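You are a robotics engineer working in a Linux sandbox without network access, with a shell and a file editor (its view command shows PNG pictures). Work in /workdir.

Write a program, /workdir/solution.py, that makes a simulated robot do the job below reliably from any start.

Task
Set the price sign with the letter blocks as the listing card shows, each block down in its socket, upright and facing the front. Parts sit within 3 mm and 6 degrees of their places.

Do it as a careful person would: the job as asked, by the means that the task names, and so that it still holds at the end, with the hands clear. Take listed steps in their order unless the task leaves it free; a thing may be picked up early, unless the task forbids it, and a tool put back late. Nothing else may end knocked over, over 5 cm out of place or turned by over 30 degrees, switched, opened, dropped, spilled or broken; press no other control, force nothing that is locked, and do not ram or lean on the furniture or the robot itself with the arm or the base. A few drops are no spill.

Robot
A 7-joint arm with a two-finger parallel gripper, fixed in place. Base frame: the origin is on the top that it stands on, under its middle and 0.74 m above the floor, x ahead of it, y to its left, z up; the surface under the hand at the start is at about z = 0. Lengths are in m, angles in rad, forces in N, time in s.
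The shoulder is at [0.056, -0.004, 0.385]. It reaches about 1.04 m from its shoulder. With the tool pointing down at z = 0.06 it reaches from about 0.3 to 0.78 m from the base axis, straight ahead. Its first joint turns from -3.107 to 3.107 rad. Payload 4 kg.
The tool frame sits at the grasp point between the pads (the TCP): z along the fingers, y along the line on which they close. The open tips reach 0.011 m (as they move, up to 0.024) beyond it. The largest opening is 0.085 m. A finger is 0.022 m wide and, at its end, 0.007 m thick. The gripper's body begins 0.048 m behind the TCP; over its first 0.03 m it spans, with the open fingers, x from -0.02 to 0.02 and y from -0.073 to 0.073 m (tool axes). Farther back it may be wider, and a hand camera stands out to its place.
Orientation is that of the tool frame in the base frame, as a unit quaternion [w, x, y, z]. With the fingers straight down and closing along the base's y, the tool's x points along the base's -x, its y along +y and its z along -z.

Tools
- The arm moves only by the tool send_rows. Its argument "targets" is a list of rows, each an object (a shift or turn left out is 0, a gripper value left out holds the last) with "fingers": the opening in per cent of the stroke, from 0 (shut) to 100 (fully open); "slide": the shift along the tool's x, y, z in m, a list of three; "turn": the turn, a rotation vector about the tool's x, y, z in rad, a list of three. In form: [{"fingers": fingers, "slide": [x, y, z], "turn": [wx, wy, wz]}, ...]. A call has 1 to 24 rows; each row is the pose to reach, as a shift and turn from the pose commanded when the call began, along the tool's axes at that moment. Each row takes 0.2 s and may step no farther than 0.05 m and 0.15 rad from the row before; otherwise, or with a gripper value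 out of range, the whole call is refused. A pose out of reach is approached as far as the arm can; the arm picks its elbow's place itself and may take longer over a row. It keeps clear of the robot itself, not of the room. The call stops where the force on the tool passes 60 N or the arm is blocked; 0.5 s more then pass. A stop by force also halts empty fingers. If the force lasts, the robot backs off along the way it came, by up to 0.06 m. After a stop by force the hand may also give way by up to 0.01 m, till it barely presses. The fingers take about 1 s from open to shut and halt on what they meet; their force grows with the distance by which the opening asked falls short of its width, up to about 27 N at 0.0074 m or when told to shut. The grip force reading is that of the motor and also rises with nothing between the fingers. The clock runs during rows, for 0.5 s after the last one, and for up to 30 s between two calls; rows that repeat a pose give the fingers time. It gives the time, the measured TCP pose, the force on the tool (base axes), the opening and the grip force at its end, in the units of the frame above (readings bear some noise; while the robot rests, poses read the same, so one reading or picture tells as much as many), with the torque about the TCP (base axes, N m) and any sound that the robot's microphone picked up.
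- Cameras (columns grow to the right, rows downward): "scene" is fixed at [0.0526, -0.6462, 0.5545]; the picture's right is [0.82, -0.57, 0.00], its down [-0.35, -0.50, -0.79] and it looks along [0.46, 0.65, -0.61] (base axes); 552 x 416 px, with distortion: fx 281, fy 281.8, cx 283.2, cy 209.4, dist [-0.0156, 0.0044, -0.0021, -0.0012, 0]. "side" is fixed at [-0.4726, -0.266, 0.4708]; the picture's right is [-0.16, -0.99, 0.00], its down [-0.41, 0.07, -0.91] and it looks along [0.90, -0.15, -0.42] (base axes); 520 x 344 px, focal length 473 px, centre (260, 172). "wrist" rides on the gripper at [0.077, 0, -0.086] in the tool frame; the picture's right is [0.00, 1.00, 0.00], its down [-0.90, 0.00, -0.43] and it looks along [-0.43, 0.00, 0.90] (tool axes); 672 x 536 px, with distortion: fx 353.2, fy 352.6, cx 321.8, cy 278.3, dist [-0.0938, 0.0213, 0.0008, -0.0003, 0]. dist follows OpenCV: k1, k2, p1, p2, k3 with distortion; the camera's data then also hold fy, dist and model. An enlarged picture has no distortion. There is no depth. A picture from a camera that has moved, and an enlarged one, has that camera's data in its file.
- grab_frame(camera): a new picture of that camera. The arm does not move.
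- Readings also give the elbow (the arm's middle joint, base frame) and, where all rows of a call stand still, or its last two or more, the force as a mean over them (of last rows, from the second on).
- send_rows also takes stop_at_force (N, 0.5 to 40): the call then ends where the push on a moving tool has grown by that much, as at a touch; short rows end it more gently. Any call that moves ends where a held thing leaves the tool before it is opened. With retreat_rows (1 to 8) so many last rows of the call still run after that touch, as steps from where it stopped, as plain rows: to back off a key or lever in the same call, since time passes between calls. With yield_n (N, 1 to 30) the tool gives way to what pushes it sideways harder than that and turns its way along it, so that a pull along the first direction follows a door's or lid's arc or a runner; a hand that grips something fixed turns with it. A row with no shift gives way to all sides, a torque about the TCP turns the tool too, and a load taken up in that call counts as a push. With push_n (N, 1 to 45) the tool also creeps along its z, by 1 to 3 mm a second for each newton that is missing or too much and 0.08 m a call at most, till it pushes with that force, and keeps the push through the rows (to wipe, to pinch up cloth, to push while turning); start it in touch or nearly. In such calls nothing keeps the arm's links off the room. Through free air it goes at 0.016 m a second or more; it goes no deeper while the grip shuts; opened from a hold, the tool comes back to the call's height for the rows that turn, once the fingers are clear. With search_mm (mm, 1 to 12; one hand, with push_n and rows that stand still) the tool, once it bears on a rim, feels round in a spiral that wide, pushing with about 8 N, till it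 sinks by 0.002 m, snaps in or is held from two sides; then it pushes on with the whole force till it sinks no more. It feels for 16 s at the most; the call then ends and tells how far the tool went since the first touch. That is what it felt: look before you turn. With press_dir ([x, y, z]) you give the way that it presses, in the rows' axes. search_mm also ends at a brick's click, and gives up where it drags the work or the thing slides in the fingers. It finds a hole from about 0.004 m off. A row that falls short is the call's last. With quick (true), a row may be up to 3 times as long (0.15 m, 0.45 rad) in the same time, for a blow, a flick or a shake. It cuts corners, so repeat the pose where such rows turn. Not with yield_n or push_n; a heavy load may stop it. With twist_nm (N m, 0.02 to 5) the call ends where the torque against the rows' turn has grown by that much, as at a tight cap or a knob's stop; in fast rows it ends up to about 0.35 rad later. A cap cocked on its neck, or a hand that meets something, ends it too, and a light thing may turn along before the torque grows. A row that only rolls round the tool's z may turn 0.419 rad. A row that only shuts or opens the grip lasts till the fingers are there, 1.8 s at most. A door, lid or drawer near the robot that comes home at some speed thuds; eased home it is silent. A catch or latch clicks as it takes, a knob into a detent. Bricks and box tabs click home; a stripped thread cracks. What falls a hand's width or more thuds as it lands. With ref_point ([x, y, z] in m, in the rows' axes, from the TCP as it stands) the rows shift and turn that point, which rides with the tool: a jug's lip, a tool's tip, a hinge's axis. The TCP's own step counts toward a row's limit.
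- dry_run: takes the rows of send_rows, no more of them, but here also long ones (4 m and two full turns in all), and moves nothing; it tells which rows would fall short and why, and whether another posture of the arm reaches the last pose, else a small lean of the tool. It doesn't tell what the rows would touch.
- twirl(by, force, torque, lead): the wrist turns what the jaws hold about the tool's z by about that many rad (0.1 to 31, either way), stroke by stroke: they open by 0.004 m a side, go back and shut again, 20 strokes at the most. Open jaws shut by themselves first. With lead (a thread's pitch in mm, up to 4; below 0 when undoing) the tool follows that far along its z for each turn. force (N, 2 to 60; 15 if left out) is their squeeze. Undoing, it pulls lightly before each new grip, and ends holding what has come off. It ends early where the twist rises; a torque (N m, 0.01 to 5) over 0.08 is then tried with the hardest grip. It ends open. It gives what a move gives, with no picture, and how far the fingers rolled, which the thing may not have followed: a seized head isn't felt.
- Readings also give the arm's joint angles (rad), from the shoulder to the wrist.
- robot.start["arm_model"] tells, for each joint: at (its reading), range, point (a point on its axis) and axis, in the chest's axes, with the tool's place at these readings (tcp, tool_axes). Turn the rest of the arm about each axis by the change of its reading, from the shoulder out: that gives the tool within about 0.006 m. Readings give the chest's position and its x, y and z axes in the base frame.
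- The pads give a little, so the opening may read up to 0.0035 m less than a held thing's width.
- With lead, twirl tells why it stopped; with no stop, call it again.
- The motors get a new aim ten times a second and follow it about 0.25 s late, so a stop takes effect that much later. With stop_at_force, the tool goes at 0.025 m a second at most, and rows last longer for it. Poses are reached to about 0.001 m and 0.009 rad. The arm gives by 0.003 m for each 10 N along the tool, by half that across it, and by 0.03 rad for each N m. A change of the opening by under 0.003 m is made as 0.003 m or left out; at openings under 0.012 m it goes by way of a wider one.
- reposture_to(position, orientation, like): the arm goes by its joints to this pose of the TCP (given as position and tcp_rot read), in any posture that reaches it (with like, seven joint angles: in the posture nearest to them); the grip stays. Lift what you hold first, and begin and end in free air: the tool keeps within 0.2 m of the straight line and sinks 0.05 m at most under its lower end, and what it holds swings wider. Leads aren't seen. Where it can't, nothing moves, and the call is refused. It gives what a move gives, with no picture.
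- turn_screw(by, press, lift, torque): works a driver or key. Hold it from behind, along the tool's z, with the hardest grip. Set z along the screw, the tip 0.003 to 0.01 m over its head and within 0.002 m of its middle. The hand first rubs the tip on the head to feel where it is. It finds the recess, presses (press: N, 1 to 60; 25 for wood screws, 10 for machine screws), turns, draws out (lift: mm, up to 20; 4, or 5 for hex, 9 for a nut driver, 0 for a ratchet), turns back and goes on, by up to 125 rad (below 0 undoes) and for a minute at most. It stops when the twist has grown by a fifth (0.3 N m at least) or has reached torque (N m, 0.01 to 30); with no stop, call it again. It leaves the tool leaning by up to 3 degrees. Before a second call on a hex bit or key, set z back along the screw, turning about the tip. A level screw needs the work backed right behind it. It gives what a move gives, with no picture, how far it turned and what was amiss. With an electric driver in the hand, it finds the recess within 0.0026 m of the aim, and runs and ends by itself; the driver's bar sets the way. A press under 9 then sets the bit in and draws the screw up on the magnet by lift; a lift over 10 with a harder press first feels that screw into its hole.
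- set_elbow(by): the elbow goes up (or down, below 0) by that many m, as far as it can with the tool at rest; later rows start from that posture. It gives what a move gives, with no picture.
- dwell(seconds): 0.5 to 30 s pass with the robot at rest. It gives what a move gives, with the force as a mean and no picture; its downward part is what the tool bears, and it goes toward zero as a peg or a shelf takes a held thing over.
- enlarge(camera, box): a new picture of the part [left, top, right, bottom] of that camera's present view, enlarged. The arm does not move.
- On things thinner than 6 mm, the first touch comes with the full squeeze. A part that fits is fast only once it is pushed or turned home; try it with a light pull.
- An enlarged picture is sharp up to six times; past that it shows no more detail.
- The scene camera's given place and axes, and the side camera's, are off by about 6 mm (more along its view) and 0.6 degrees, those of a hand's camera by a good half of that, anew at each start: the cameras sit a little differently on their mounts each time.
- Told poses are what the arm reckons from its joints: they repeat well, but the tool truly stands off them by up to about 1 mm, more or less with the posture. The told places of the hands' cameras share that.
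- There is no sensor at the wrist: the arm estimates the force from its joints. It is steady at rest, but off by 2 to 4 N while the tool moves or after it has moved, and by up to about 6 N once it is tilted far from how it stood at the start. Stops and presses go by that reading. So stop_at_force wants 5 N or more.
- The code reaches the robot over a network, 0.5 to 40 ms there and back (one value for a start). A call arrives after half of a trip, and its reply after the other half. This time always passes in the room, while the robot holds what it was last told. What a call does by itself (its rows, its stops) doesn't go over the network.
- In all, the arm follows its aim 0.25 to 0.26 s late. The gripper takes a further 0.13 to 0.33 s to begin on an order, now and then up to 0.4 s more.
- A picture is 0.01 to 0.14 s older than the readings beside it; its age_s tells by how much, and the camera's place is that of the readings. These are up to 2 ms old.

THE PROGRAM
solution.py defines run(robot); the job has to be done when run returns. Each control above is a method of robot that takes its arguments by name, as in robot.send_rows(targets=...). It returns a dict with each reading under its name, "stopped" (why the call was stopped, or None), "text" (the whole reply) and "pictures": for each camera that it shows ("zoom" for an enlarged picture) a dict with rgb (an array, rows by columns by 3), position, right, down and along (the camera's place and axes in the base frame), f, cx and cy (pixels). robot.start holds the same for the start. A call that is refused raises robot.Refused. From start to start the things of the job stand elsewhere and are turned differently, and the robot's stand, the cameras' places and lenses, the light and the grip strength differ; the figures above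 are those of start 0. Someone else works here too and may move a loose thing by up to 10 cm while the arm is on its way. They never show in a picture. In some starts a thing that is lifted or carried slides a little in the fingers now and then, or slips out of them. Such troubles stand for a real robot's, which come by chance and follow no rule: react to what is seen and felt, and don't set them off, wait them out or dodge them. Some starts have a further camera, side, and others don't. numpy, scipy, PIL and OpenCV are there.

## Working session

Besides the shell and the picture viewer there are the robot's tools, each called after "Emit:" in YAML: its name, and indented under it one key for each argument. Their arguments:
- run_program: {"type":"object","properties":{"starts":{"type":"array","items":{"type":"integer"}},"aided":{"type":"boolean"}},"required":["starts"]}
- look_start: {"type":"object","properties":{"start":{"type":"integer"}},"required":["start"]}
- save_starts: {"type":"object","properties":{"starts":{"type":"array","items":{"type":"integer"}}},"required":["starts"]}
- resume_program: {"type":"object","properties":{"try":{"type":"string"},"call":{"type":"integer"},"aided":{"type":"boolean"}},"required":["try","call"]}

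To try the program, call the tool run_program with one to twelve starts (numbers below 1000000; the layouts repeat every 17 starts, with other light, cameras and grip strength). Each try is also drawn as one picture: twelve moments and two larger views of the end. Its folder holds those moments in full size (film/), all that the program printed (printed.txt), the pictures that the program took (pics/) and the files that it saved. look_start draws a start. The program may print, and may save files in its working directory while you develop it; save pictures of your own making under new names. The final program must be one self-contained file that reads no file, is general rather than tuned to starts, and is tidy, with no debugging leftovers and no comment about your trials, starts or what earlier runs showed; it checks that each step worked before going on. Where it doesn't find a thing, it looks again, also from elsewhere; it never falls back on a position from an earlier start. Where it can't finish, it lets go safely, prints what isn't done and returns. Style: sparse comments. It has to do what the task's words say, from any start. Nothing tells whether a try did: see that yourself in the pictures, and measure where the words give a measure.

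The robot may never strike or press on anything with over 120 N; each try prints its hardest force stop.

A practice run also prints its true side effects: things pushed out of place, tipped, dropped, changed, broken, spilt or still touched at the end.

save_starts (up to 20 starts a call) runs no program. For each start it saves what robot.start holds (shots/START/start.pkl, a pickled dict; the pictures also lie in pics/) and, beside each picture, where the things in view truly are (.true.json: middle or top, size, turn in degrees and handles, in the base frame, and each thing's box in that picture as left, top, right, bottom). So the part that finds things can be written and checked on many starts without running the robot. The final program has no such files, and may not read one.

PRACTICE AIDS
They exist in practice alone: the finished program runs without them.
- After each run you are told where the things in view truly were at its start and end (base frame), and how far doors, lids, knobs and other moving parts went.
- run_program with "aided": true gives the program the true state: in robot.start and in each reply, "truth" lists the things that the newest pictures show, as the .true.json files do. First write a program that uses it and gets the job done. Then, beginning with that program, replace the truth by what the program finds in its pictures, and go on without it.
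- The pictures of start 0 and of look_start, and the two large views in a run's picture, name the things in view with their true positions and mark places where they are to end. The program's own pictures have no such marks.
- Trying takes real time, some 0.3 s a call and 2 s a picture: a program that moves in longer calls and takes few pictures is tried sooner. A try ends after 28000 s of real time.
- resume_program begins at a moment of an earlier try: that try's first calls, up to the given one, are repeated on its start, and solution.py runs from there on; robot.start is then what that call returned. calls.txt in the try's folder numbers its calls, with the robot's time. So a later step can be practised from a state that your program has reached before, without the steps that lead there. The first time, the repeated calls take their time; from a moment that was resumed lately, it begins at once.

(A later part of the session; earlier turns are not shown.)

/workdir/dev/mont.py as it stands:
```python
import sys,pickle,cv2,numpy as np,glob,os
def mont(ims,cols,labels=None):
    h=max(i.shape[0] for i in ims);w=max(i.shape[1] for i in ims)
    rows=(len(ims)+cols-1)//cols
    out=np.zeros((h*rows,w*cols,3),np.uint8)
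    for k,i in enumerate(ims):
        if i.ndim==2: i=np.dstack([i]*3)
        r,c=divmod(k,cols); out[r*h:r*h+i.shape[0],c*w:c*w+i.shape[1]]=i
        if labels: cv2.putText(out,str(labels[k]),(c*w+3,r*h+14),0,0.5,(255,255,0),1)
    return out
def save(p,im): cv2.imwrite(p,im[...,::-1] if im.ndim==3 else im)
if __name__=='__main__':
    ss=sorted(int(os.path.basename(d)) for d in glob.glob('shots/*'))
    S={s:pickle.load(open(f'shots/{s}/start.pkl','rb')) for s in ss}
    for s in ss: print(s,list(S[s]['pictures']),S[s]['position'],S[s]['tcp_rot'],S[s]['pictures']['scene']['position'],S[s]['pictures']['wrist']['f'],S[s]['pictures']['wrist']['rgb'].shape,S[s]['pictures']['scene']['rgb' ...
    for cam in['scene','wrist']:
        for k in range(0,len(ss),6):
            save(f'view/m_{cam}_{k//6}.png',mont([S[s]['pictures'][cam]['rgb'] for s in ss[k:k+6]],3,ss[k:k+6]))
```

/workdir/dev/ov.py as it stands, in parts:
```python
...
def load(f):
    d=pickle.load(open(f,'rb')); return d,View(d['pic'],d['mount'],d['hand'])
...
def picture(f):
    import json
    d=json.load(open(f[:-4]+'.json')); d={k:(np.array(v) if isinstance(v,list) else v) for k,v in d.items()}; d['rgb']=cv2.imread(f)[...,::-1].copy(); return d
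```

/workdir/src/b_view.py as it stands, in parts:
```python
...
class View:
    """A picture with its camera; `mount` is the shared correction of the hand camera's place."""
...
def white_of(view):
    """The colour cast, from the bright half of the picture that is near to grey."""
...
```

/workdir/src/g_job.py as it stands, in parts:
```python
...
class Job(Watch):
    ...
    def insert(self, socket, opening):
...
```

```bash
cd /workdir && cat src/c_arm.py src/d_eyes.py src/e_plan.py
```

```text
# ---------------------------------------------------------------- the arm

def tool_turn(yaw, tilt):
    return turn(tilt) @ turn(UP * yaw) @ FINGERS_DOWN


def yaw_and_tilt(R):
    axis = np.cross(-UP, R[:, 2])
    tilt = unit(axis) * np.arctan2(norm(axis), -R[2, 2])
    return heading(turn(-tilt) @ R), tilt


def percent(opening):
    return float(np.clip(100 * opening / STROKE, 0, 100))


class Arm:
    def __init__(self, robot):
        self.robot = robot
        self.state = robot.start
        self.aim = self.tool
        model = robot.start["arm_model"]
        joints = np.array(model["point"]) + robot.start["chest position"]
        self.shoulder = np.array([joints[0, 0], joints[0, 1], joints[1, 2]])
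        self.wrist_back = norm(np.array(model["tcp"]) - model["point"][5])
        upper, fore = norm(joints[3] - joints[1]), norm(joints[5] - joints[3])
        self.nearest = np.sqrt(upper ** 2 + fore ** 2 + 2 * upper * fore * np.cos(model["range"][3][1]))
        self.farthest = upper + fore

    @property
    def tool(self):
        w, x, y, z = self.state["tcp_rot"]
        return pose(self.state["position"], Rotation.from_quat([x, y, z, w]).as_matrix())

    @property
    def opening(self):
        return float(np.clip(self.state["opening"], 0, STROKE))

    def bearing(self, point):
        return np.arctan2(*(point - self.shoulder)[1::-1])

    def roll(self, T):
        """The hand's turn from the middle of its last joint, where the camera is on the far side."""
        return wrap(yaw_and_tilt(T[:3, :3])[0] - self.bearing(T[:3, 3] - T[:3, 2] * self.wrist_back))

    def slack(self, T):
        """How far the wrist is from the inner or outer end of its reach."""
        distance = norm(T[:3, 3] - T[:3, 2] * self.wrist_back - self.shoulder)
        return min(distance - self.nearest, self.farthest - distance)

    def reaches(self, T):
        return self.slack(T) > 0.012 and abs(self.roll(T)) < 2.5

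    def into_reach(self, T):
        for _ in range(20):
            if self.slack(T) > 0.01:
                break
            out = T[:3, 3] - T[:3, 2] * self.wrist_back - self.shoulder
            T = shifted(T, unit(out * [1, 1, 0]) * (0.005 if norm(out) < self.nearest + 0.1 else -0.005))
        return T

    def line(self, A, B, stride=0.04, ease=True):
        """Poses from A to B that never roll the hand through the end of its last joint."""
        (yaw_a, tilt_a), (yaw_b, tilt_b) = yaw_and_tilt(A[:3, :3]), yaw_and_tilt(B[:3, :3])
        swing = wrap(yaw_b - yaw_a)
        if abs(swing) > 1:
            rolled = self.roll(B) - self.roll(A)
            swing = rolled + wrap(swing - rolled)
        length = max(norm(B[:3, 3] - A[:3, 3]) / stride, (abs(swing) + norm(tilt_b - tilt_a)) / 0.135)
        count = max(1, int(np.ceil(length)))
        steps = np.ones(count)
        if ease and length > 1:
            steps = np.concatenate([[0.5], np.ones(max(count - 1, 1)), [0.5]])
        return [pose(A[:3, 3] + (B[:3, 3] - A[:3, 3]) * t,
                     tool_turn(yaw_a + swing * t, tilt_a + (tilt_b - tilt_a) * t))
                for t in np.cumsum(steps) / steps.sum()]

    def rows(self, poses):
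        rows, last = [], np.zeros(3)
        for T in poses:
            step = inv(self.aim) @ T
            short = turn_vector(step[:3, :3])
            last = min((short, short - 2 * np.pi * unit(short)), key=lambda v: norm(v - last))
            rows.append({"slide": step[:3, 3].tolist(), "turn": last.tolist()})
        return rows

    def can_follow(self, *ways):
        poses = [way[k] for way in ways for k in np.unique(np.linspace(len(way) - 1, 0, 24 // len(ways)).astype(int))]
        try:
            return "fall short" not in self.robot.dry_run(targets=self.rows(poses))["text"]
        except self.robot.Refused:
            return True

    def follow(self, poses, opening=None, **options):
        """Runs through the poses; gives why the arm stopped, or None."""
        for first in range(0, len(poses), 20):
            part = poses[first:first + 20]
            rows = self.rows(part)
            if opening is not None:
                rows = [dict(row, fingers=percent(opening)) for row in rows]
            self.state = self.robot.send_rows(targets=rows, **options)
            self.aim = part[-1]
            distance, angle = apart(self.tool, self.aim)
            if self.state["stopped"] or "push_n" in options or distance > 0.004 or angle > 0.03:
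                self.aim = self.tool
            if self.state["stopped"] or distance > 0.008 or angle > 0.06:
                return self.state["stopped"] or "fell short"
        return None

    def move(self, T, stride=0.04, **options):
        return self.follow(self.line(self.aim, T, stride) + [T], **options)

    def grip(self, opening):
        self.follow([self.aim], opening)

    def unwind(self):
        """Turns the camera outward and brings the joints to the middle of their ranges."""
        bearing = self.bearing(self.aim[:3, 3])
        x, y, z, w = Rotation.from_matrix(tool_turn(bearing, np.zeros(3))).as_quat()
        self.state = self.robot.reposture_to(position=self.aim[:3, 3].tolist(), orientation=[w, x, y, z],
                                             like=[-bearing, 0.4, 0, 1.7, 0, 1.0, 0])
        self.aim = self.tool


# ---------------------------------------------------------------- the robot in its room

def corners(T, half):
    return carry(T, np.array(list(itertools.product((-1, 1), repeat=3))) * half)


TABLE = span((-2, 2), (-2, 2), (-0.2, 0))
GAZE = unit(np.array([-0.18, 0.0, 1.0]))


class Room:
    """What is known of the table, and safe ways to move and look over it."""

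    def __init__(self, robot):
        self.robot = robot
        self.arm = Arm(robot)
        self.mount = np.eye(4)
        self.lens = robot.start["pictures"]["wrist"]
        self.lens_in_tool = inv(self.arm.tool) @ View(self.lens).told
        self.sign = None
        self.card = NOTHING
        self.boards = NOTHING
        self.blocks = []
        self.held = None
        self.in_hand = None

    def solids(self, but=None):
        sign = NOTHING if self.sign is None else placed(SIGN_BOXES, self.sign)
        return joined([STAND, sign, *(block_box(b.T) for b in self.blocks if b is not but)])

    def obstacles(self, but=None):
        return joined([TABLE, self.card, self.boards, self.solids(but)])

    def load(self, opening=None):
        hand = hand_boxes(round(self.arm.opening if opening is None else opening, 3))
        return hand if self.held is None else joined([hand, block_box(self.in_hand)])

    def route(self, goal, opening=None):
        """The lowest clear way to a pose, or None."""
        arm, obstacles = self.arm, self.obstacles()
        load = self.load() if opening is None else joined([self.load(), self.load(opening)])
        ends = [(T, clearance(placed(load, T), obstacles)) for T in (arm.aim, goal)]

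        def clear(T):
            least = min(gap - 0.001 + 0.2 * norm((T - end)[:2, 3]) for end, gap in ends)
            return clearance(placed(load, arm.into_reach(T)), obstacles) >= min(least, 0.012)

        if ends[1][1] < 0.001:
            return None
        for height in (0, 0.12, 0.14, 0.17, 0.21, 0.26, 0.32, 0.4):
            tops = [arm.into_reach(shifted(T, UP * (height - T[2, 3]))) if T[2, 3] < height - 0.005 else T
                    for T in (arm.aim, goal)]
            legs = [(A, B) for A, B in itertools.pairwise([arm.aim, *tops, goal]) if A is not B]
            if all(clear(T) for A, B in legs for T in arm.line(A, B, 0.015, ease=False)):
                stride = 0.04 if self.held is None else 0.03
                return [arm.into_reach(T) for A, B in legs for T in arm.line(A, B, stride)] + [goal]
        return None

    def go(self, way, opening=None):
        why = self.arm.follow(way, opening)
        if why:
            raise Stuck(f"the arm stopped on its way ({why})")

    def travel(self, goal, opening=None):
        way = self.route(goal, opening)
        if way is None:
            raise Stuck("no clear way for the hand")
        self.go(way, opening)

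    def view_from(self, tool):
        view = View(dict(self.lens, rgb=self.lens["rgb"][:1, :1]), self.mount, placed(self.load(), tool))
        view.told, view.size = tool @ self.lens_in_tool, np.array(self.lens["rgb"].shape[1::-1])
        return view

    def snap(self, points=None):
        """A picture from the hand, enlarged to those points."""
        frame = self.view_from(self.arm.tool)
        low, high = np.zeros(2), frame.size
        if points is not None:
            at = frame.project(points)
            low, high = np.maximum(at.min(0) - 6, low), np.minimum(at.max(0) + 6, high)
        if points is None or (high - low).min() < 40:
            picture = self.robot.grab_frame(camera="wrist")["pictures"]["wrist"]
        else:
            picture = self.robot.enlarge(camera="wrist", box=[int(v) for v in (*low, *high)])["pictures"]["zoom"]
        return View(picture, self.mount, frame.hand)

    def go_look(self, target, distance, side=UP, yaw=None, must_see=None, but=None):
        """Takes the camera to where it sees the target from about that side. False if there is no such place."""
        arm, options = self.arm, []
        yaws = arm.bearing(target) + np.arange(-6, 7) * np.pi / 8 if yaw is None else yaw + np.array([0, -0.3, 0.3])
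        for turned, lean, far in itertools.product(yaws, np.arange(-0.45, 0.95, 0.15), (1, 1.2, 1.5)):
            R = turn(UP * turned) @ turn(EY * lean) @ FINGERS_DOWN
            T = pose(target - R @ (GAZE * distance * far + CAMERA), R)
            if arm.reaches(T) and arm.slack(T) > 0.02:
                cost = (3 * norm(-R @ GAZE - unit(side)) + 2 * (far - 1) + 0.3 * abs(lean)
                        + 0.15 * abs(arm.roll(T) - arm.roll(arm.aim)) + 0.1 * abs(arm.roll(T)))
                options.append((cost + (0 if yaw is None else abs(turned - yaw)), T))
        points = np.atleast_2d(target if must_see is None else must_see)
        obstacles, load = joined([self.obstacles(), placed(TABLE, pose(UP * 0.05))]), self.load()
        for _, T in sorted(options, key=lambda o: o[0]):
            if (clearance(placed(load, T), obstacles, 0.04) > 0.03
                    and self.view_from(T).sees(points, self.solids(but)).all()):
                way = self.route(T)
                if way and arm.can_follow(way):
                    self.go(way + [T])
                    return True
        return False


# ---------------------------------------------------------------- choosing a grasp

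HOVER = 0.065
CARRY = 0.085
MARGIN = 0.006
MOST_TILT = 1.15

Grasp = namedtuple("Grasp", "pose width cost")
Pass = namedtuple("Pass", "cost tool opening")
Plan = namedtuple("Plan", "cost block grasp pick lift target put socket")


def all_grasps():
    """Tool poses in a block's frame, leaning about the line on which the fingers close."""
    closings = [(turn(UP * k * np.pi / 2), 0.024, (0.01, 0.003, -0.008)) for k in range(4)]
    closings += [(turn(EX * k * np.pi / 2), 0.038, (0,)) for k in (-1, 1)]
    for (base, width, heights), lean in itertools.product(closings, np.arange(-24, 24) * np.pi / 24):
        R = base @ turn(EY * lean) @ FINGERS_DOWN
        for height, (depth, cost) in itertools.product(heights, ((0.008, 0), (0.004, 0.2), (0, 0.5))):
            yield Grasp(pose(UP * height + R[:, 2] * (depth - tip_reach(width)), R), width, cost + (width > 0.03))


GRASPS = list(all_grasps())
GRASP_WAYS = np.array([grasp.pose[:3, 2] for grasp in GRASPS])
GRASP_COSTS = np.array([grasp.cost for grasp in GRASPS])


def tilts(T):
    return np.arccos(np.clip(-GRASP_WAYS @ T[2, :3], -1, 1))


def backed_off(tool, distance=HOVER):
    return shifted(tool, -tool[:3, 2] * distance)


def tightness(gap):
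    return 3 * max(1 - gap / MARGIN, 0) ** 2 if gap > 0.001 else np.inf


def sweep_gap(boxes, tool, way, obstacles):
    steps = np.append(np.arange(0, norm(way), 0.012), norm(way))
    return clearance(joined(placed(boxes, shifted(tool, unit(way) * s)) for s in steps), obstacles, MARGIN)


def strain(arm, *tools):
    if not all(arm.reaches(T) for T in tools):
        return np.inf
    return max(30 * max(0.03 - arm.slack(T), 0) + 0.05 * arm.roll(T) ** 2 for T in tools)


def open_pass(arm, T, grasp, obstacles, plays):
    """The open hand's way to or from a block, along the fingers."""
    tool = T @ grasp.pose
    cost = strain(arm, tool, backed_off(tool))
    if cost == np.inf:
        return Pass(cost, tool, 0)
    shut = clearance(placed(hand_boxes(grasp.width), tool), obstacles, MARGIN)
    options = []
    for k, play in enumerate(plays):
        gap = min(shut, sweep_gap(hand_boxes(grasp.width + play), tool, -tool[:3, 2] * HOVER, obstacles))
        options.append(Pass(cost + 0.3 * k + tightness(gap), tool, grasp.width + play))
        if gap >= shut:
            break
    return min(options, key=lambda p: p.cost)


def loaded_way(arm, T, grasp, obstacles, straight):
    """The cost and the shift that take a gripped block up to the carrying height."""
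    tool, rise = T @ grasp.pose, max(CARRY - underside(T), 0.02)
    touching = clearance(block_box(T), obstacles, MARGIN)
    options = []
    for k, slant in enumerate((0,) if straight else (0, 0.5, 1)):
        way = UP * (1 - slant) - tool[:3, 2] * slant
        way = way * rise / way[2]
        cost = strain(arm, shifted(tool, way)) + 0.05 * k
        if cost < np.inf and (slant == 0 or sweep_gap(block_box(T), pose(way / 4), way * 0.75, obstacles)
                              > min(touching + 0.004, 0.004)):
            cost += tightness(sweep_gap(hand_boxes(grasp.width), tool, way, obstacles))
            options.append((cost, way))
    return min(options, key=lambda o: o[0], default=(np.inf, None))


def best_plan(arm, block, targets, obstacles, socket=None):
    """The best way to take a block to one of the (pose, cost) targets, or None."""
    here = tilts(block.T)
    options = []
    for k, (target, extra) in enumerate(targets):
        there = tilts(target)
        rough = GRASP_COSTS + here + 1.5 * there + extra
        options += [(rough[g], g, k) for g in np.nonzero((here < MOST_TILT) & (there < (0.65 if socket else 0.95)))[0]]

    @functools.cache
    def take(g):
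        pick = open_pass(arm, block.T, GRASPS[g], obstacles, (0.016, 0.009))
        cost, way = loaded_way(arm, block.T, GRASPS[g], obstacles, block.socket) if pick.cost < np.inf else (0, None)
        return pick.cost + cost, pick, way

    best = None
    for rough, g, k in sorted(options):
        if best and rough >= best.cost:
            break
        grasp, target = GRASPS[g], targets[k][0]
        if (socket and grasp.width > 0.03) or any(apart(block.T @ grasp.pose, T)[1] < 0.2 for T in block.shunned):
            continue
        cost, pick, lift = take(g)
        if rough + cost < (best.cost if best else np.inf):
            put = open_pass(arm, target, grasp, obstacles, (0.009,))
            if put.cost < np.inf:
                cost += rough + put.cost + loaded_way(arm, target, grasp, obstacles, True)[0]
                if cost < (best.cost if best else np.inf):
                    best = Plan(cost, block, grasp, pick, lift, target, put, socket)
    return best


def resting_poses(spot, yaw):
    """Ways to set a block down on a spot, as (pose, quarter turns from upright)."""
    turns = [(np.eye(3), 0)]
    turns += [(LYING @ turn(UP * k * np.pi / 2), 1) for k in range(4)]
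    for (R, rank), k in itertools.product(turns, range(8)):
        T = pose(spot, turn(UP * (yaw + k * np.pi / 4)) @ R)
        yield shifted(T, UP * (spot[2] - underside(T))), rank
```

```bash
cd /workdir && cat src/f_watch.py
```

```text
# ---------------------------------------------------------------- keeping track of things

class Watch(Room):
    """Finds the sign, the card and the blocks, and follows them when they move."""

    def __init__(self, robot):
        super().__init__(robot)
        self.glyphs = {}
        self.last_seen = {}

    def toward(self, x, y):
        """A side to look from, in the sign's axes."""
        return self.sign[:3, :3] @ np.array([x, y, 1.0])

    def on_sign(self, block):
        return (np.abs(carry(inv(self.sign), block.T[:3, 3])[:2]) < SIGN).all()

    def occupant(self, socket):
        return next((b for b in self.blocks if b.socket == socket), None)

    def is_set(self, socket):
        block = self.occupant(socket)
        return bool(block and block.sure and block.shows(socket) and apart(block.T, seat(self.sign, socket))[1] < 0.1)

    def block_for(self, socket):
        free = [b for b in self.blocks if b.socket in (None, socket) or not self.is_set(b.socket)]
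        return max((b for b in free if b.shows(socket)), key=lambda b: b.scores[socket], default=None)

    def sign_model(self):
        return sign_edges([b.socket for b in self.blocks if b.socket])

    def move_sign(self, T):
        for block in filter(self.on_sign, self.blocks):
            block.T = T @ inv(self.sign) @ block.T
        self.sign = T

    def rough_sign(self):
        """Where the sign may be: by the fixed cameras, else by the hand's camera turned to either side."""
        arm = self.arm
        ahead = arm.aim[:3, 3]
        yield from wooden_places(View(self.robot.start["pictures"]["scene"]), ahead)
        for camera in self.robot.start["pictures"]:
            yield from wooden_places(View(self.robot.grab_frame(camera=camera)["pictures"][camera]), ahead)
        for swing in (0, -0.6, 0.6):
            bearing = arm.bearing(ahead) + swing
            self.travel(pose(arm.shoulder * [1, 1, 0] + turn(UP * bearing) @ [0.3, 0, 0.42], arm.aim[:3, :3]))
            yield from wooden_places(self.snap(), arm.aim[:3, 3])

    def find_sign(self):
        """Finds the sign and, on its sockets, how the hand's camera truly sits."""
        arm, model = self.arm, sign_edges()
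        self.go(arm.line(arm.aim, shifted(arm.aim, UP * (0.37 - arm.aim[2, 3]))), STROKE)
        for place in self.rough_sign():
            over = arm.into_reach(pose(place[:3, 3] + UP * 0.35, arm.aim[:3, :3]))
            self.go(arm.line(arm.aim, over))
            arm.unwind()
            for _ in range(3):
                self.mount[:] = np.eye(4)
                self.sign = spot_sign(self.snap(), place[:3, 3], model)
                if self.sign is None:
                    break
                self.card = placed(span((-1, 1), (0.18, 1), (0, 2)), self.sign)
                views = [self.snap(corners(shifted(self.sign, UP * 0.022), [0.12, 0.08, 0.022]))
                         for yaw, back in ((np.pi / 2, 0.15), (0, 0), (-np.pi / 2, -0.5))
                         if self.go_look(self.sign[:3, 3] + UP * 0.045, 0.23, self.toward(0, back),
                                         heading(self.sign) + yaw)]
                if len(views) > 1:
                    self.sign = calibrate(views, model, self.sign, self.mount)
                    if all(fit([view], model, self.sign, [0.001], NOTHING)[1] > 0.75 for view in views):
                        return
                self.go_look(self.sign[:3, 3], 0.42)
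        raise Stuck("the sign was not found")

    def find_sign_again(self):
        self.go(self.arm.line(self.arm.aim, self.arm.into_reach(shifted(self.arm.aim, UP * 0.06))))
        for distance, x, y in ((0.36, 0, 0), (0.42, 0, -0.4), (0.42, 0.3, 0), (0.42, -0.3, 0)):
            if self.go_look(self.sign[:3, 3] + UP * 0.045, distance, self.toward(x, y)):
                found = spot_sign(self.snap(), self.sign[:3, 3], self.sign_model())
                if found is not None:
                    return self.move_sign(found)
        raise Stuck("the sign was not found again")

    def sign_stayed(self, view):
        """Refines the sign's pose where the view shows enough of it; False if it isn't there."""
        model, blockers = self.sign_model(), joined(block_box(b.T) for b in self.blocks if not b.socket)
        T, share, count = fit([view], model, self.sign, (0.003, 0.0015, 0.001), blockers, LEVEL * [0.15, 0.15, 1, 1, 1, 0.04])
        if count < 40:
            return True
        if share < 0.8:
            far = fit([view], model, self.sign, (0.01, 0.006, 0.003, 0.0015, 0.001), blockers)
            T, share, _ = far if far[1] > share + 0.1 else (T, share, count)
        if share > 0.62:
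            self.move_sign(T)
        return share > 0.62

    def read_listing(self):
        for x, distance in ((0, 0.45), (0, 0.55), (-0.15, 0.5), (0.15, 0.5)):
            if self.go_look(carry(self.sign, [x, 0.26, 0.11]), distance, self.toward(0, -1.25),
                            heading(self.sign) - np.pi / 2):
                card = find_card(self.snap(), self.sign @ pose(EY * 0.2))
                if card is not None:
                    cells = np.concatenate([corners(card @ cell(s), [0.04, 0.05, 0]) for s in SOCKETS])
                    self.glyphs = read_card(self.snap(cells), card)
                    if self.glyphs:
                        self.card = card_boxes(card)
                        return
        raise Stuck("the listing card could not be read")

    def survey(self):
        """Finds the boards from high up and looks over each of them."""
        self.go_look(self.sign[:3, 3] + UP * 0.045, 0.45, self.toward(0, -0.2), heading(self.sign) - np.pi / 2)
        found = patches(self.snap(), is_green, self.sign[:3, 3] + UP * BOARD_TOP, 0.6, 0.003)
        self.boards = joined(box(T[:3, 3], [*(half + 0.003), BOARD_TOP], T[:3, :3]) for area, T, half in found if area > 0.008)
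        for board in self.boards:
            self.look_over(board[:3], self.toward(0, -0.5))

    def look_over(self, place, side=UP):
        target = np.array([*place[:2], 0.048])
        if self.go_look(target, 0.26, side):
            self.observe(target, 0.12)

    def observe(self, centre, half):
        """Brings what is known round a place up to date with a new picture."""
        view = self.snap(corners(pose([*centre[:2], 0.04]), [half, half, 0.04]))
        if norm((centre - self.sign[:3, 3])[:2]) < 0.13 and not self.sign_stayed(view):
            self.find_sign_again()
            raise Stuck("the sign has been moved")

        def close_by(T):
            return norm((T[:3, 3] - centre)[:2]) < 1.42 * half

        doubtful = []
        for block in [b for b in self.blocks if close_by(b.T)]:
            T, share = fit_block(view, block.T, self.solids(block), (0.003, 0.002, 0.001)[bool(block.socket):])
            if share is None:
                continue
            if share < CLEARLY or (block.socket and apart(T, block.T)[0] > 0.0025):
                self.blocks.remove(block)
                doubtful += [block] * int(share > HARDLY and bool(block.scores) and apart(T, block.T)[0] < 0.0025)
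            elif not block.socket:
                block.T = T
        for socket in SOCKETS:
            T = seat(self.sign, socket)
            if close_by(T) and socket not in [b.socket for b in self.blocks + doubtful]:
                found = block_at(view, T, self.solids())
                if found and apart(found[0], T)[0] < 0.002:
                    self.blocks.append(Block(T, socket))
        self.blocks += [b for b in doubtful if b.socket]
        self.blocks += [Block(T) for T in spot_blocks(view, centre, half, self.sign, joined([self.solids(), self.card]))]
        self.blocks += [b for b in doubtful if not b.socket and clearance(block_box(b.T), self.solids()) > -0.002]
        for block in [b for b in self.blocks if close_by(b.T)]:
            if not block.sure:
                block.read(view, self.solids(block), self.glyphs)
            self.last_seen.update({s: block.T[:3, 3] for s in SOCKETS if block.shows(s)})
        return view

    def examine(self, block):
        """Looks at a block from its corners until its glyph and its way round are clear."""
        block.examined = True
        level = max(block.T[:3, :3].T, key=lambda axis: norm(axis[:2]))
        sides = [turn(UP * (k + 0.5) * np.pi / 2) @ level + UP * 1.1 for k in range(4)]
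        sides.sort(key=lambda side: -side @ self.toward(0, -1))
        for side in (sides[k] for k in (0, 3, 1, 2)):
            if block.sure or block not in self.blocks or 0 < max(block.scores.values(), default=0) < 0.8:
                return
            if self.go_look(block.T[:3, 3], 0.22, side, but=block):
                self.observe(block.T[:3, 3], 0.06)

    def search(self, socket):
        """Looks ever farther from where a block was last seen, then again from the side."""
        start = self.last_seen.get(socket, self.sign[:3, 3])
        tiles = [carry(self.sign, [x, y, 0]) for x in np.arange(-3, 4) * 0.16 for y in (-0.2, -0.04, 0.12)]
        tiles.sort(key=lambda p: norm((p - start)[:2]))
        looks = [(start, UP)] + [(p, UP) for p in tiles[:4]] + [(start, self.toward(0, -0.7))]
        looks += [(p, UP) for p in tiles[4:]] + [(p, self.toward(0.3, -0.7)) for p in tiles]
        for place, side in looks:
            self.look_over(place, side)
            for block in sorted(self.blocks, key=lambda b: norm(b.T[:3, 3] - start)):
                if self.block_for(socket):
                    return True
                if not block.examined and not block.sure and block.scores.get(socket, 1) > 0.8:
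                    self.examine(block)
        return self.block_for(socket) is not None

    def free_spot(self):
        """A bare place on the table before the sign."""
        spots = [carry(self.sign, [x, y, 0]) for y in (-0.14, -0.17) for x in (0, -0.04, 0.04, -0.08, 0.08)]
        things = joined([self.card, self.boards, self.solids()])
        spots = [p for p in spots if clearance(box(p, [0.02, 0.02, 0.1]), things, 0.04) > 0.03]
        for x in (0, 0.4, -0.4):
            if spots and self.go_look(np.mean(spots, 0) + UP * 0.02, 0.3, self.toward(x, 0)):
                view = self.snap()
                rough = [roughness(view, p, 0.045) + 0.001 * k for k, p in enumerate(spots)]
                if min(rough) < 0.08:
                    return spots[np.argmin(rough)]
        raise Stuck("no free place to set a block down")
```

```bash
cd /workdir && cat src/g_job.py; cat dev/mk.sh dev/tail.py dev/ov.py dev/t_sign.py
```

```text
# ---------------------------------------------------------------- the job

TRIES = 10


class Job(Watch):
    def __init__(self, robot):
        super().__init__(robot)
        self.tries = Counter()
        self.width = 0.0
        self.glyph_print = None

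    def holds(self):
        return self.held is not None and abs(self.arm.opening - self.width) < 0.005

    def feel_down(self, tool, stride=0.005, force=8):
        """Moves slowly to a pose; True if something stopped the hand."""
        stopped = self.arm.move(tool, stride, stop_at_force=force) is not None
        if self.held is not None and not self.holds():
            raise Stuck("the block slipped out")
        return stopped

    def pick(self, plan):
        arm, block, grasp = self.arm, plan.block, plan.grasp
        self.travel(backed_off(plan.pick.tool), plan.pick.opening)
        self.observe(block.T[:3, 3], 0.06)
        tool = block.T @ grasp.pose
        distance, angle = apart(tool, plan.pick.tool)
        if block not in self.blocks or distance > 0.006 or angle > 0.15:
            raise Stuck("the block is no longer where it was")
        if sweep_gap(self.load(plan.pick.opening), tool, -tool[:3, 2] * HOVER, self.obstacles(block)) < 0:
            raise Stuck("something is in the fingers' way")
        self.go(arm.line(arm.aim, backed_off(tool, 0.03), 0.02))
        if self.feel_down(tool) and apart(arm.tool, tool)[0] > 0.003:
            block.shunned.append(tool)
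            raise Stuck("the fingers met something")
        view = self.snap(corners(block.T, BLOCK + 0.012))
        T, share = fit_block(view, block.T, self.solids(block), (0.002, 0.0015, 0.001))
        if share is not None and share < HARDLY:
            raise Stuck("the block is not between the fingers")
        self.glyph_print = take_print(view, T)
        # Closing centres the block and squares it to the pads.
        in_hand = inv(grasp.pose)
        in_hand[[0, 2], 3] = (inv(arm.tool) @ T)[[0, 2], 3]
        arm.grip(0)
        self.held, self.in_hand, self.width = block, in_hand, grasp.width
        self.blocks.remove(block)
        if not self.holds():
            block.shunned.append(tool)
            raise Stuck("the fingers missed the block")
        self.go(arm.line(arm.aim, shifted(arm.aim, plan.lift), 0.015))

    def measure_hold(self, view):
        """Finds how the block now sits between the pads."""
        if self.glyph_print:
            tool = self.arm.tool
            T, match = follow_print(view, tool @ self.in_hand, tool[:3, :3], *self.glyph_print)
            if match > 0.7:
                self.in_hand = inv(tool) @ T

    def tool_for(self, target, above=0.0):
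        return shifted(target, UP * above) @ inv(self.in_hand)

    def take_aim(self, socket):
        """Measures the held block and the sign in one picture; False if the sign has been moved."""
        target = seat(self.sign, socket)
        view = self.snap(np.concatenate([corners(self.arm.tool @ self.in_hand, BLOCK + 0.012),
                                         corners(shifted(target, -UP * 0.007), [0.06, 0.06, 0])]))
        self.measure_hold(view)
        view.hand = placed(self.load(), self.arm.tool)
        return self.sign_stayed(view)

    def fits_at(self, target, opening):
        tool, obstacles = self.tool_for(target), self.obstacles()
        hand = joined([hand_boxes(self.width), hand_boxes(opening)])
        return (self.arm.reaches(tool) and sweep_gap(hand_boxes(self.width), tool, UP * 0.05, obstacles) > 0.0005
                and sweep_gap(hand, tool, -tool[:3, 2] * HOVER, obstacles) > 0.0005)

    def height_over(self, target):
        return (self.arm.tool @ self.in_hand)[2, 3] - target[2, 3]

    def work_in(self, target):
        """From a touch on the rim: a light push with a small wiggle, then a feel round for the hole."""
        arm = self.arm
        wiggle = [shifted(arm.aim, turn(UP * k * np.pi / 3) @ EX * 0.001 * (2 < k < 10)) for k in range(13)]
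        for poses, options in ((wiggle, {}), (None, {"search_mm": 4})):
            if self.holds() and 0.003 < self.height_over(target) < SOCKET_DEPTH + 0.005:
                arm.follow(poses or [arm.aim] * 3, push_n=9, press_dir=(-arm.aim[2, :3]).tolist(), **options)
        if not self.holds():
            raise Stuck("the block slipped out")

    def insert(self, socket, opening):
        arm = self.arm

        def over_seat(height=None):
            target = seat(self.sign, socket)
            return self.tool_for(target, CARRY - underside(target) if height is None else height)

        for _ in range(5):
            self.travel(over_seat())
            if not self.take_aim(socket):
                self.find_sign_again()
                continue
            if not self.fits_at(seat(self.sign, socket), opening):
                break
            if apart(arm.aim, over_seat())[0] > 0.002:
                self.go(arm.line(arm.aim, over_seat(), 0.01))
            if not self.feel_down(over_seat(SOCKET_DEPTH + 0.009)) and self.take_aim(socket):
                self.feel_down(over_seat(SOCKET_DEPTH + 0.004), 0.002)
                self.feel_down(over_seat(-0.003), 0.003, 6)
                self.work_in(seat(self.sign, socket))
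                if self.height_over(seat(self.sign, socket)) < 0.004:
                    return self.release(seat(self.sign, socket), opening, socket)
            self.go(arm.line(arm.aim, shifted(arm.aim, UP * (over_seat()[2, 3] - arm.aim[2, 3])), 0.01))
        raise Stuck("the block did not go into its socket")

    def set_down(self, target, opening):
        self.travel(self.tool_for(target, CARRY - underside(target)))
        self.measure_hold(self.snap(corners(self.arm.tool @ self.in_hand, BLOCK + 0.012)))
        if not self.fits_at(target, opening):
            raise Stuck("the block has shifted in the fingers")
        if not self.feel_down(self.tool_for(target, 0.008)):
            self.feel_down(self.tool_for(target, -0.004), 0.003, 6)
        if self.height_over(target) > 0.006:
            self.go(self.arm.line(self.arm.aim, shifted(self.arm.aim, UP * 0.04), 0.01))
            raise Stuck("something lies where the block was to go")
        self.release(target, opening)

    def release(self, target, opening, socket=None):
        block, self.held = self.held, None
        block.T, block.socket, block.sights, block.shunned = target, socket, [], []
        self.arm.grip(opening)
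        self.blocks.append(block)
        self.go(self.arm.line(self.arm.aim, self.arm.into_reach(backed_off(self.arm.aim)), 0.015))
        self.observe(target[:3, 3], 0.05)

    def withdraw(self):
        """Takes the hand up and away from whatever it is near."""
        arm = self.arm
        rise = 0.12 - arm.aim[2, 3]
        if rise > 0.01:
            ways = [UP * rise, -arm.aim[:3, 2] * rise / max(-arm.aim[2, 2], 0.5)]
            if self.held is None:
                ways.reverse()
            way = max(ways, key=lambda w: round(sweep_gap(self.load(), shifted(arm.aim, w / 4), w * 0.75, self.obstacles()), 3))
            arm.follow([arm.into_reach(T) for T in arm.line(arm.aim, shifted(arm.aim, way), 0.015)])

    def put_aside(self):
        """Sets the held block on the bare table in whichever way the grip allows."""
        opening = self.width + 0.009
        options = [(rank + 1 + self.tool_for(T)[2, 2] + 0.1 * abs(self.arm.roll(self.tool_for(T))), T)
                   for T, rank in resting_poses(self.free_spot(), heading(self.sign)) if self.fits_at(T, opening)]
        if not options:
            raise Stuck("the block can't be set down")
        self.set_down(min(options, key=lambda o: o[0])[1], opening)

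    def recover(self):
        """Frees the hand after a step went wrong."""
        for _ in range(3):
            try:
                if self.held is not None and not self.holds():
                    place, lost, self.held = self.arm.tool[:3, 3], self.held, None
                    self.last_seen.update({s: place for s in SOCKETS if lost.shows(s)})
                    self.arm.grip(max(self.arm.opening + 0.008, 0.03))
                self.withdraw()
                if self.held is not None:
                    self.put_aside()
                return
            except (Stuck, self.robot.Refused):
                pass
        if self.held is not None:
            self.held = None
            self.feel_down(shifted(self.arm.aim, -UP * self.arm.aim[2, 3]), force=6)
            self.arm.grip(self.width + 0.012)
            self.withdraw()

    def reachable(self, plan):
        arm, pick, put = self.arm, plan.pick.tool, plan.put.tool
        poses = [backed_off(pick), pick, shifted(pick, plan.lift), shifted(put, UP * (CARRY - underside(plan.target))), put]
        way = self.route(poses[0], plan.pick.opening)
        return way and arm.can_follow(way, *([arm.into_reach(T) for T in arm.line(A, B)] for A, B in itertools.pairwise(poses)))

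    def plan_for(self, block, targets, socket=None, more=NOTHING):
        return best_plan(self.arm, block, targets, joined([self.obstacles(block), more]), socket)

    def direct_plan(self, socket, block, more=NOTHING):
        target = seat(self.sign, socket)
        others = joined(block_box(b.T) for b in self.blocks if b is not block)
        if upright(block.T) and sweep_gap(block_box(target), np.eye(4), UP * 0.05, others) > 0.001:
            return self.plan_for(block, [(target, 0)], socket, more)
        return None

    def urgency(self, socket, sockets):
        """How much harder a block gets once its neighbours are in; fallen and unclear blocks come first."""
        block = self.block_for(socket)
        if not upright(block.T) or self.on_sign(block) or not block.sure:
            return 10
        neighbours = joined(block_box(seat(self.sign, s)) for s in sockets if s != socket)
        now, later = (self.direct_plan(socket, block, more) for more in (NOTHING, neighbours))
        if now is None:
            return -1
        return min(later.cost if later else 9, 5) - now.cost + 0.1 * (socket[0] == "front")

    def handle(self, socket):
        """One move for a block: into its socket if a grasp allows, else to the table for a new grasp."""
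        block = self.block_for(socket)
        if not block.sure:
            return self.examine(block)
        targets = None
        for _ in range(6):
            plan = self.direct_plan(socket, block)
            if plan is None:
                targets = targets or [(T, 3 * rank) for T, rank in resting_poses(self.free_spot(), heading(self.sign))]
                plan = self.plan_for(block, targets)
            if plan is None:
                break
            if self.reachable(plan):
                self.pick(plan)
                if plan.socket:
                    return self.insert(socket, plan.put.opening)
                return self.set_down(plan.target, plan.put.opening)
            block.shunned.append(plan.pick.tool)
        block.shunned = []
        self.look_over(block.T[:3, 3], turn(UP * 2.4 * self.tries[socket]) @ [0.5, 0, 1])
        raise Stuck("no grasp for the block")

    def inspect(self):
        """Reads the sign from the front, as a customer would."""
        if self.go_look(self.sign[:3, 3] + UP * 0.05, 0.26, self.toward(0, -0.7), heading(self.sign) - np.pi / 2):
            view = self.observe(self.sign[:3, 3], 0.11)
            for block in filter(self.on_sign, self.blocks):
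                fresh = Block(block.T)
                fresh.read(view, self.solids(block), self.glyphs)
                if fresh.sure:
                    block.T, block.scores, block.sure = fresh.T, fresh.scores, True

    def open_sockets(self):
        return [s for s in SOCKETS if not self.is_set(s) and self.tries[s] < TRIES]

    def step(self):
        sockets = self.open_sockets()
        for socket in sockets:
            if self.block_for(socket) is None:
                self.tries[socket] += 1
                if not self.search(socket):
                    self.tries[socket] += TRIES // 2
                return
        socket = max(sockets, key=lambda s: self.urgency(s, sockets))
        self.tries[socket] += 1
        self.handle(socket)

    def work(self):
        self.find_sign()
        self.read_listing()
        surveyed = False
        for _ in range(TRIES * len(SOCKETS)):
            try:
                if not surveyed:
                    self.survey()
                    surveyed = True
                if self.open_sockets():
                    self.step()
                else:
                    self.inspect()
                    if not self.open_sockets():
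                        return
            except (Stuck, self.robot.Refused) as trouble:
                print(f"Looking again: {trouble}.")
                self.recover()


def run(robot):
    job = Job(robot)
    try:
        job.work()
    except (Stuck, robot.Refused) as trouble:
        print(f"Stopped: {trouble}.")
    job.recover()
    missing = [s for s in SOCKETS if job.sign is None or not job.is_set(s)]
    if missing:
        print("Not done: " + "; ".join(map(socket_name, missing)) + ".")
    else:
        print("The sign is set as the card shows.")
#!/bin/bash
cd /workdir; cat src/*.py "$@" > solution.py; python3 -m py_compile solution.py && wc -l solution.py


# ---- development harness
import pickle, time, traceback
LOG = open('log.txt', 'w')
TXT = dict(zip(SOCKETS, 'JACKETXS$18'))
CLK = [0.0, 0, None]
def log(*a): print('%6.1f #%d' % (CLK[0], CLK[1]), *a, file=LOG, flush=True)
def mm(v): return np.round(np.asarray(v) * 1000, 1).tolist()
def bname(b): return ''.join(TXT[s] for s in SOCKETS if b.shows(s)) or '?'
class Spy:
    def __init__(s, r): s.r = r; s.Refused = r.Refused; s.start = r.start
    def __getattr__(s, k):
        def f(**kw):
            try: r = getattr(s.r, k)(**kw)
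            except s.r.Refused as e: log('REFUSED', k, str(e)[:200]); raise
            CLK[1] += 1; CLK[0] = r.get('clock', CLK[0])
            if r.get('truth') and r.get('pictures'): CLK[2] = r['truth']
            if k == 'dry_run':
                if 'fall short' in r['text']: log('DRY', r['text'][:260].replace('\n', ' '))
                return r
            if r.get('stopped'): log('STOP', r['stopped'].replace('stopped in row ', '').replace('the force on the tool changed by as much as was asked', 'touch').split(';')[0], 'F', r.get('wrist_force'), mm(r['position']))
            for l in r['text'].split('\n'):
                if 'hardest' in l or 'sound' in l or 'heard' in l: log('TEXT', l[:150])
            if 'push_n' in kw: log('PUSH', kw.get('search_mm'), mm(r['position']), r.get('wrist_force'))
            q = r.get('joint angles')
            if q and (abs(q[2]) > 1.2 or abs(q[6]) > 2.9 or abs(q[4]) > 2): log('JOINTS', q)
            return r
        return f
def traced(cls, name, before=None, after=None):
    f = getattr(cls, name)
    def g(self, *a, **k):
        if before: log(name, before(self, *a, **k))
        try: r = f(self, *a, **k)
        except Stuck as e:
            if name in ('step', 'inspect', 'survey', 'put_aside'): log('STUCK', name, e)
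            raise
        if after: log(name, '->', after(self, r, *a, **k))
        return r
    setattr(cls, name, g)
def true_near(p):
    if not CLK[2]: return None
    return min((t for t in CLK[2] if t['name'].endswith('block')), key=lambda t: norm(p - t['centre']), default=None)
def keep(job, name, view, **kw):
    pickle.dump(dict(pic=view.picture, mount=job.mount.copy(), hand=view.hand, tool=job.arm.tool, sign=job.sign, truth=CLK[2], glyphs=job.glyphs,
                     blocks=[b.T for b in job.blocks], **kw), open(f'{CLK[1]:03d}_{name}.pkl', 'wb'))
_obs = Watch.observe
def observe(self, centre, half):
    old = list(self.blocks); oldT = [b.T for b in old]
    v = _obs(self, centre, half)
    gone = [b for b in old if b not in self.blocks]; new = [b for b in self.blocks if b not in old]
    if gone or new:
        log('observe', mm(centre), 'gone', [(bname(b), mm(b.T[:3, 3])) for b in gone], 'new',
            ' '.join('%s%s%s(%.0f,%.0f,%.0f)%.2f' % (bname(b), '' if b.sure else '~', '' if abs(b.T[2, 2]) > .9 else '_', *b.T[:3, 3] * 1e3, max(b.scores.values(), default=0)) for b in new))
    if gone or new or half > 0.1: keep(self, 'obs', v, centre=centre, half=half, before=oldT)
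    return v
Watch.observe = observe
_mh = Job.measure_hold
def measure_hold(self, view):
    old = self.in_hand; _mh(self, view); d = self.in_hand[:3, 3] - old[:3, 3]
    rot = turn_vector(self.in_hand[:3, :3] @ old[:3, :3].T); T = self.arm.tool @ self.in_hand; t = true_near(T[:3, 3])
    log('  hold d', mm(d), 'rot', mm(rot), 'SAME' if self.in_hand is old else '', '' if t is None else ('err', mm((T[:3, 3] - t['centre']) @ self.arm.tool[:3, :3]), t['tilt']))
    if self.in_hand is old or norm(d) > 0.002 or norm(rot) > 0.05: keep(self, 'hold', view, held=old, found=self.in_hand, gp=self.glyph_print)
Job.measure_hold = measure_hold
_ss = Watch.sign_stayed
def sign_stayed(self, view):
    old = self.sign; r = _ss(self, view)
    if not r or apart(old, self.sign)[0] > 0.0012: log('  sign', r, mm(self.sign[:3, 3] - old[:3, 3]), mm(heading(self.sign) - heading(old)))
    if not r: keep(self, 'sign', view)
    return r
Watch.sign_stayed = sign_stayed
traced(Job, 'step'); traced(Job, 'survey'); traced(Job, 'inspect', lambda s: ''); traced(Job, 'put_aside', lambda s: '')
traced(Watch, 'find_sign', None, lambda s, r: (mm(s.sign[:3, 3]), round(np.degrees(heading(s.sign)), 1), mm(s.mount[:3, 3])))
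traced(Watch, 'find_sign_again', lambda s: '', lambda s, r: (mm(s.sign[:3, 3]), round(np.degrees(heading(s.sign)), 1)))
traced(Watch, 'search', lambda s, k: TXT[k], lambda s, r, k: r)
traced(Watch, 'examine', lambda s, b: (bname(b), mm(b.T[:3, 3])), lambda s, r, b: (bname(b), b.sure))
traced(Watch, 'free_spot', None, lambda s, r: mm(r))
traced(Job, 'pick', lambda s, p: '%s %s c%.2f tilt %.0f>%.0f roll %.0f>%.0f w%.0f' % (bname(p.block), 'direct' if p.socket else 'STAGE', p.cost, np.degrees(np.arccos(-p.pick.tool[2, 2])), np.degrees(np.arccos(-p.put.tool[2, 2])), np.degrees(s.arm.roll(p.pick.tool)), np.degrees(s.arm.roll(p.put.tool)), p.grasp.width * 1e3))
traced(Job, 'release', lambda s, T, o, k=None: 'off %s' % mm(((s.arm.tool @ s.in_hand)[:3, 3] - T[:3, 3]) @ s.sign[:3, :3]))
_run = run
def run(robot):
    t = time.time()
    try: _run(Spy(robot))
    except Exception: log(traceback.format_exc()); raise
    finally: log('END real %.0f' % (time.time() - t))
import sys,time; sys.path.insert(0,'/workdir/dev'); sys.path.insert(0,'/workdir')
from mont import *
import os; os.chdir('/tmp'); from solution import *; os.chdir('/workdir')
def load(f):
    d=pickle.load(open(f,'rb')); return d,View(d['pic'],d['mount'],d['hand'])
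def draw(im,v,T,c):
    try: P=block_edges(T,v.eye)[0]
    except Exception: return
    for p in v.project(P): cv2.circle(im,tuple(np.round(p).astype(int)),1,c,-1)
if __name__=='__main__':
    ims=[]
    for f in sys.argv[2:]:
        d,v=load(f); im=v.picture['rgb'].copy()
        for T in d['blocks']: draw(im,v,T,(255,0,0))
        if 'found' in d: draw(im,v,d['tool']@d['held'],(0,0,255)); draw(im,v,d['tool']@d['found'],(0,255,0))
        for p in v.project(sign_edges(SOCKETS)(d['sign'],v.eye)[0]): cv2.circle(im,tuple(np.round(p).astype(int)),1,(0,255,255),-1)
        ims.append(im)
    save('view/m.png',mont(ims,int(sys.argv[1]),[os.path.basename(f) for f in sys.argv[2:]]))
def picture(f):
    import json
    d=json.load(open(f[:-4]+'.json')); d={k:(np.array(v) if isinstance(v,list) else v) for k,v in d.items()}; d['rgb']=cv2.imread(f)[...,::-1].copy(); return d
import sys; sys.path.insert(0,'/workdir/dev')
from ov import *
for s in (0,3,1):
    p=picture(f'runs/009_start{s}/pics/005_wrist.png'); v=View(p); c=v.eye
    print([(round(a,4),np.round(T[:3,3],3),round(np.degrees(heading(T)),1),np.round(h,3)) for a,T,h in patches(v,is_wood,np.array([*c[:2],.03]),.6,.003)[:2]])
    for place in wooden_places(v,c):
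        for flip in (0,np.pi):
            for x,y in ((0,0),(.008,0),(-.008,0)):
                T,sh,n=fit([v],sign_edges(),place@pose([x,y,0],turn(UP*flip)),(0.008,0.005,0.003,0.002,0.002),NOTHING,LEVEL_ANY_HEIGHT)
                print('  ',flip,np.round(T[:3,3],4),round(np.degrees(heading(T)),1),round(sh,2),n)
```

```bash
cd /workdir && python3 dev/m.py 3 runs/009_start0/pics/005_wrist.png runs/009_start3/pics/005_wrist.png runs/009_start1/pics/005_wrist.png; cat dev/m.py; cat > dev/t_col.py <<'EOF'
import sys; sys.path.insert(0,'/workdir/dev')
from ov import *
import glob,json
for s in (0,3,1):
    p=picture(f'runs/009_start{s}/pics/005_wrist.png'); v=View(p); print(s,white_of(v))
for d in sorted(glob.glob('shots/*'),key=lambda x:int(x.split('/')[1])):
    st=pickle.load(open(d+'/start.pkl','rb'))
    out=[]
    for cam in ('scene','wrist'):
        v=View(st['pictures'][cam])
        tf=glob.glob(d+f'/pics/*{cam}.true.json')
        t=json.load(open(tf[0]))
        t=t if isinstance(t,list) else t.get('things',t)
        sg=[x for x in t if 'sign' in x['name']]
        if not sg: out.append(cam+' none'); continue
        if d.endswith('/0') and cam=='scene': print(sg)
        sg=sg[0]
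    break
EOF
python3 dev/t_col.py; ls shots shots/0 shots/0/pics; cat dev/truth.py
```

```text
import sys; sys.path.insert(0,'/workdir/dev')
from mont import *
cols=int(sys.argv[1]); fs=sys.argv[2:]
save('/workdir/view/m.png',mont([cv2.imread(f)[...,::-1] for f in fs],cols,[os.path.basename(f)[:-4] for f in fs]))
0 [-0.02424479  0.00865555  0.01595807]
3 [-0.01092291 -0.00546932  0.01622105]
1 [ 0.03262663  0.01916242 -0.05132532]
[{'name': 'price sign base', 'centre': [0.308, -0.373, 0.022], 'size': [0.21, 0.136, 0.044], 'yaw': -42.0, 'tilt': 0, 'foot_top_z': [0.0, 0.044], 'box': [254, 267, 359, 343]}, {'name': 'dollar sign block', 'centre': [0.168, -0.23, 0.027], 'size': [0.024, 0.024, 0.038], 'yaw': -134.0, 'tilt': 0, 'foot_top_z': [0.008, 0.046], 'box': [213, 276, 228, 296]}]
shots:
0
1
104
11
112
12
13
14
15
16
17
18
19
27
3
34
36
4
44
5
51
6
7
8
9

shots/0:
pics
start.pkl

shots/0/pics:
000_scene.json
000_scene.png
000_scene.true.json
000_side.json
000_side.png
000_side.true.json
000_wrist.json
000_wrist.png
000_wrist.true.json
import json,glob,os,numpy as np
def things(s):
    T={}
    for f in glob.glob(f'shots/{s}/pics/*.true.json'):
        for t in json.load(open(f))['things']: T[t['name']]=t
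    return T
if __name__=='__main__':
    ss=sorted(int(os.path.basename(d)) for d in glob.glob('shots/*'))
    names=set()
    for s in ss:
        T=things(s); names|=set(T)
        print(s,len(T),[(n,T[n]['centre'],T[n]['yaw']) for n in T if 'block' not in n.split()[-1]])
    print(names)
    for s in [1,6,13]:
        T=things(s)
        for n in T: print(s,n,T[n]['centre'],T[n]['size'],T[n]['yaw'],T[n]['tilt'], {k:v for k,v in T[n].items() if k not in('centre','size','yaw','tilt','box','name')})
```

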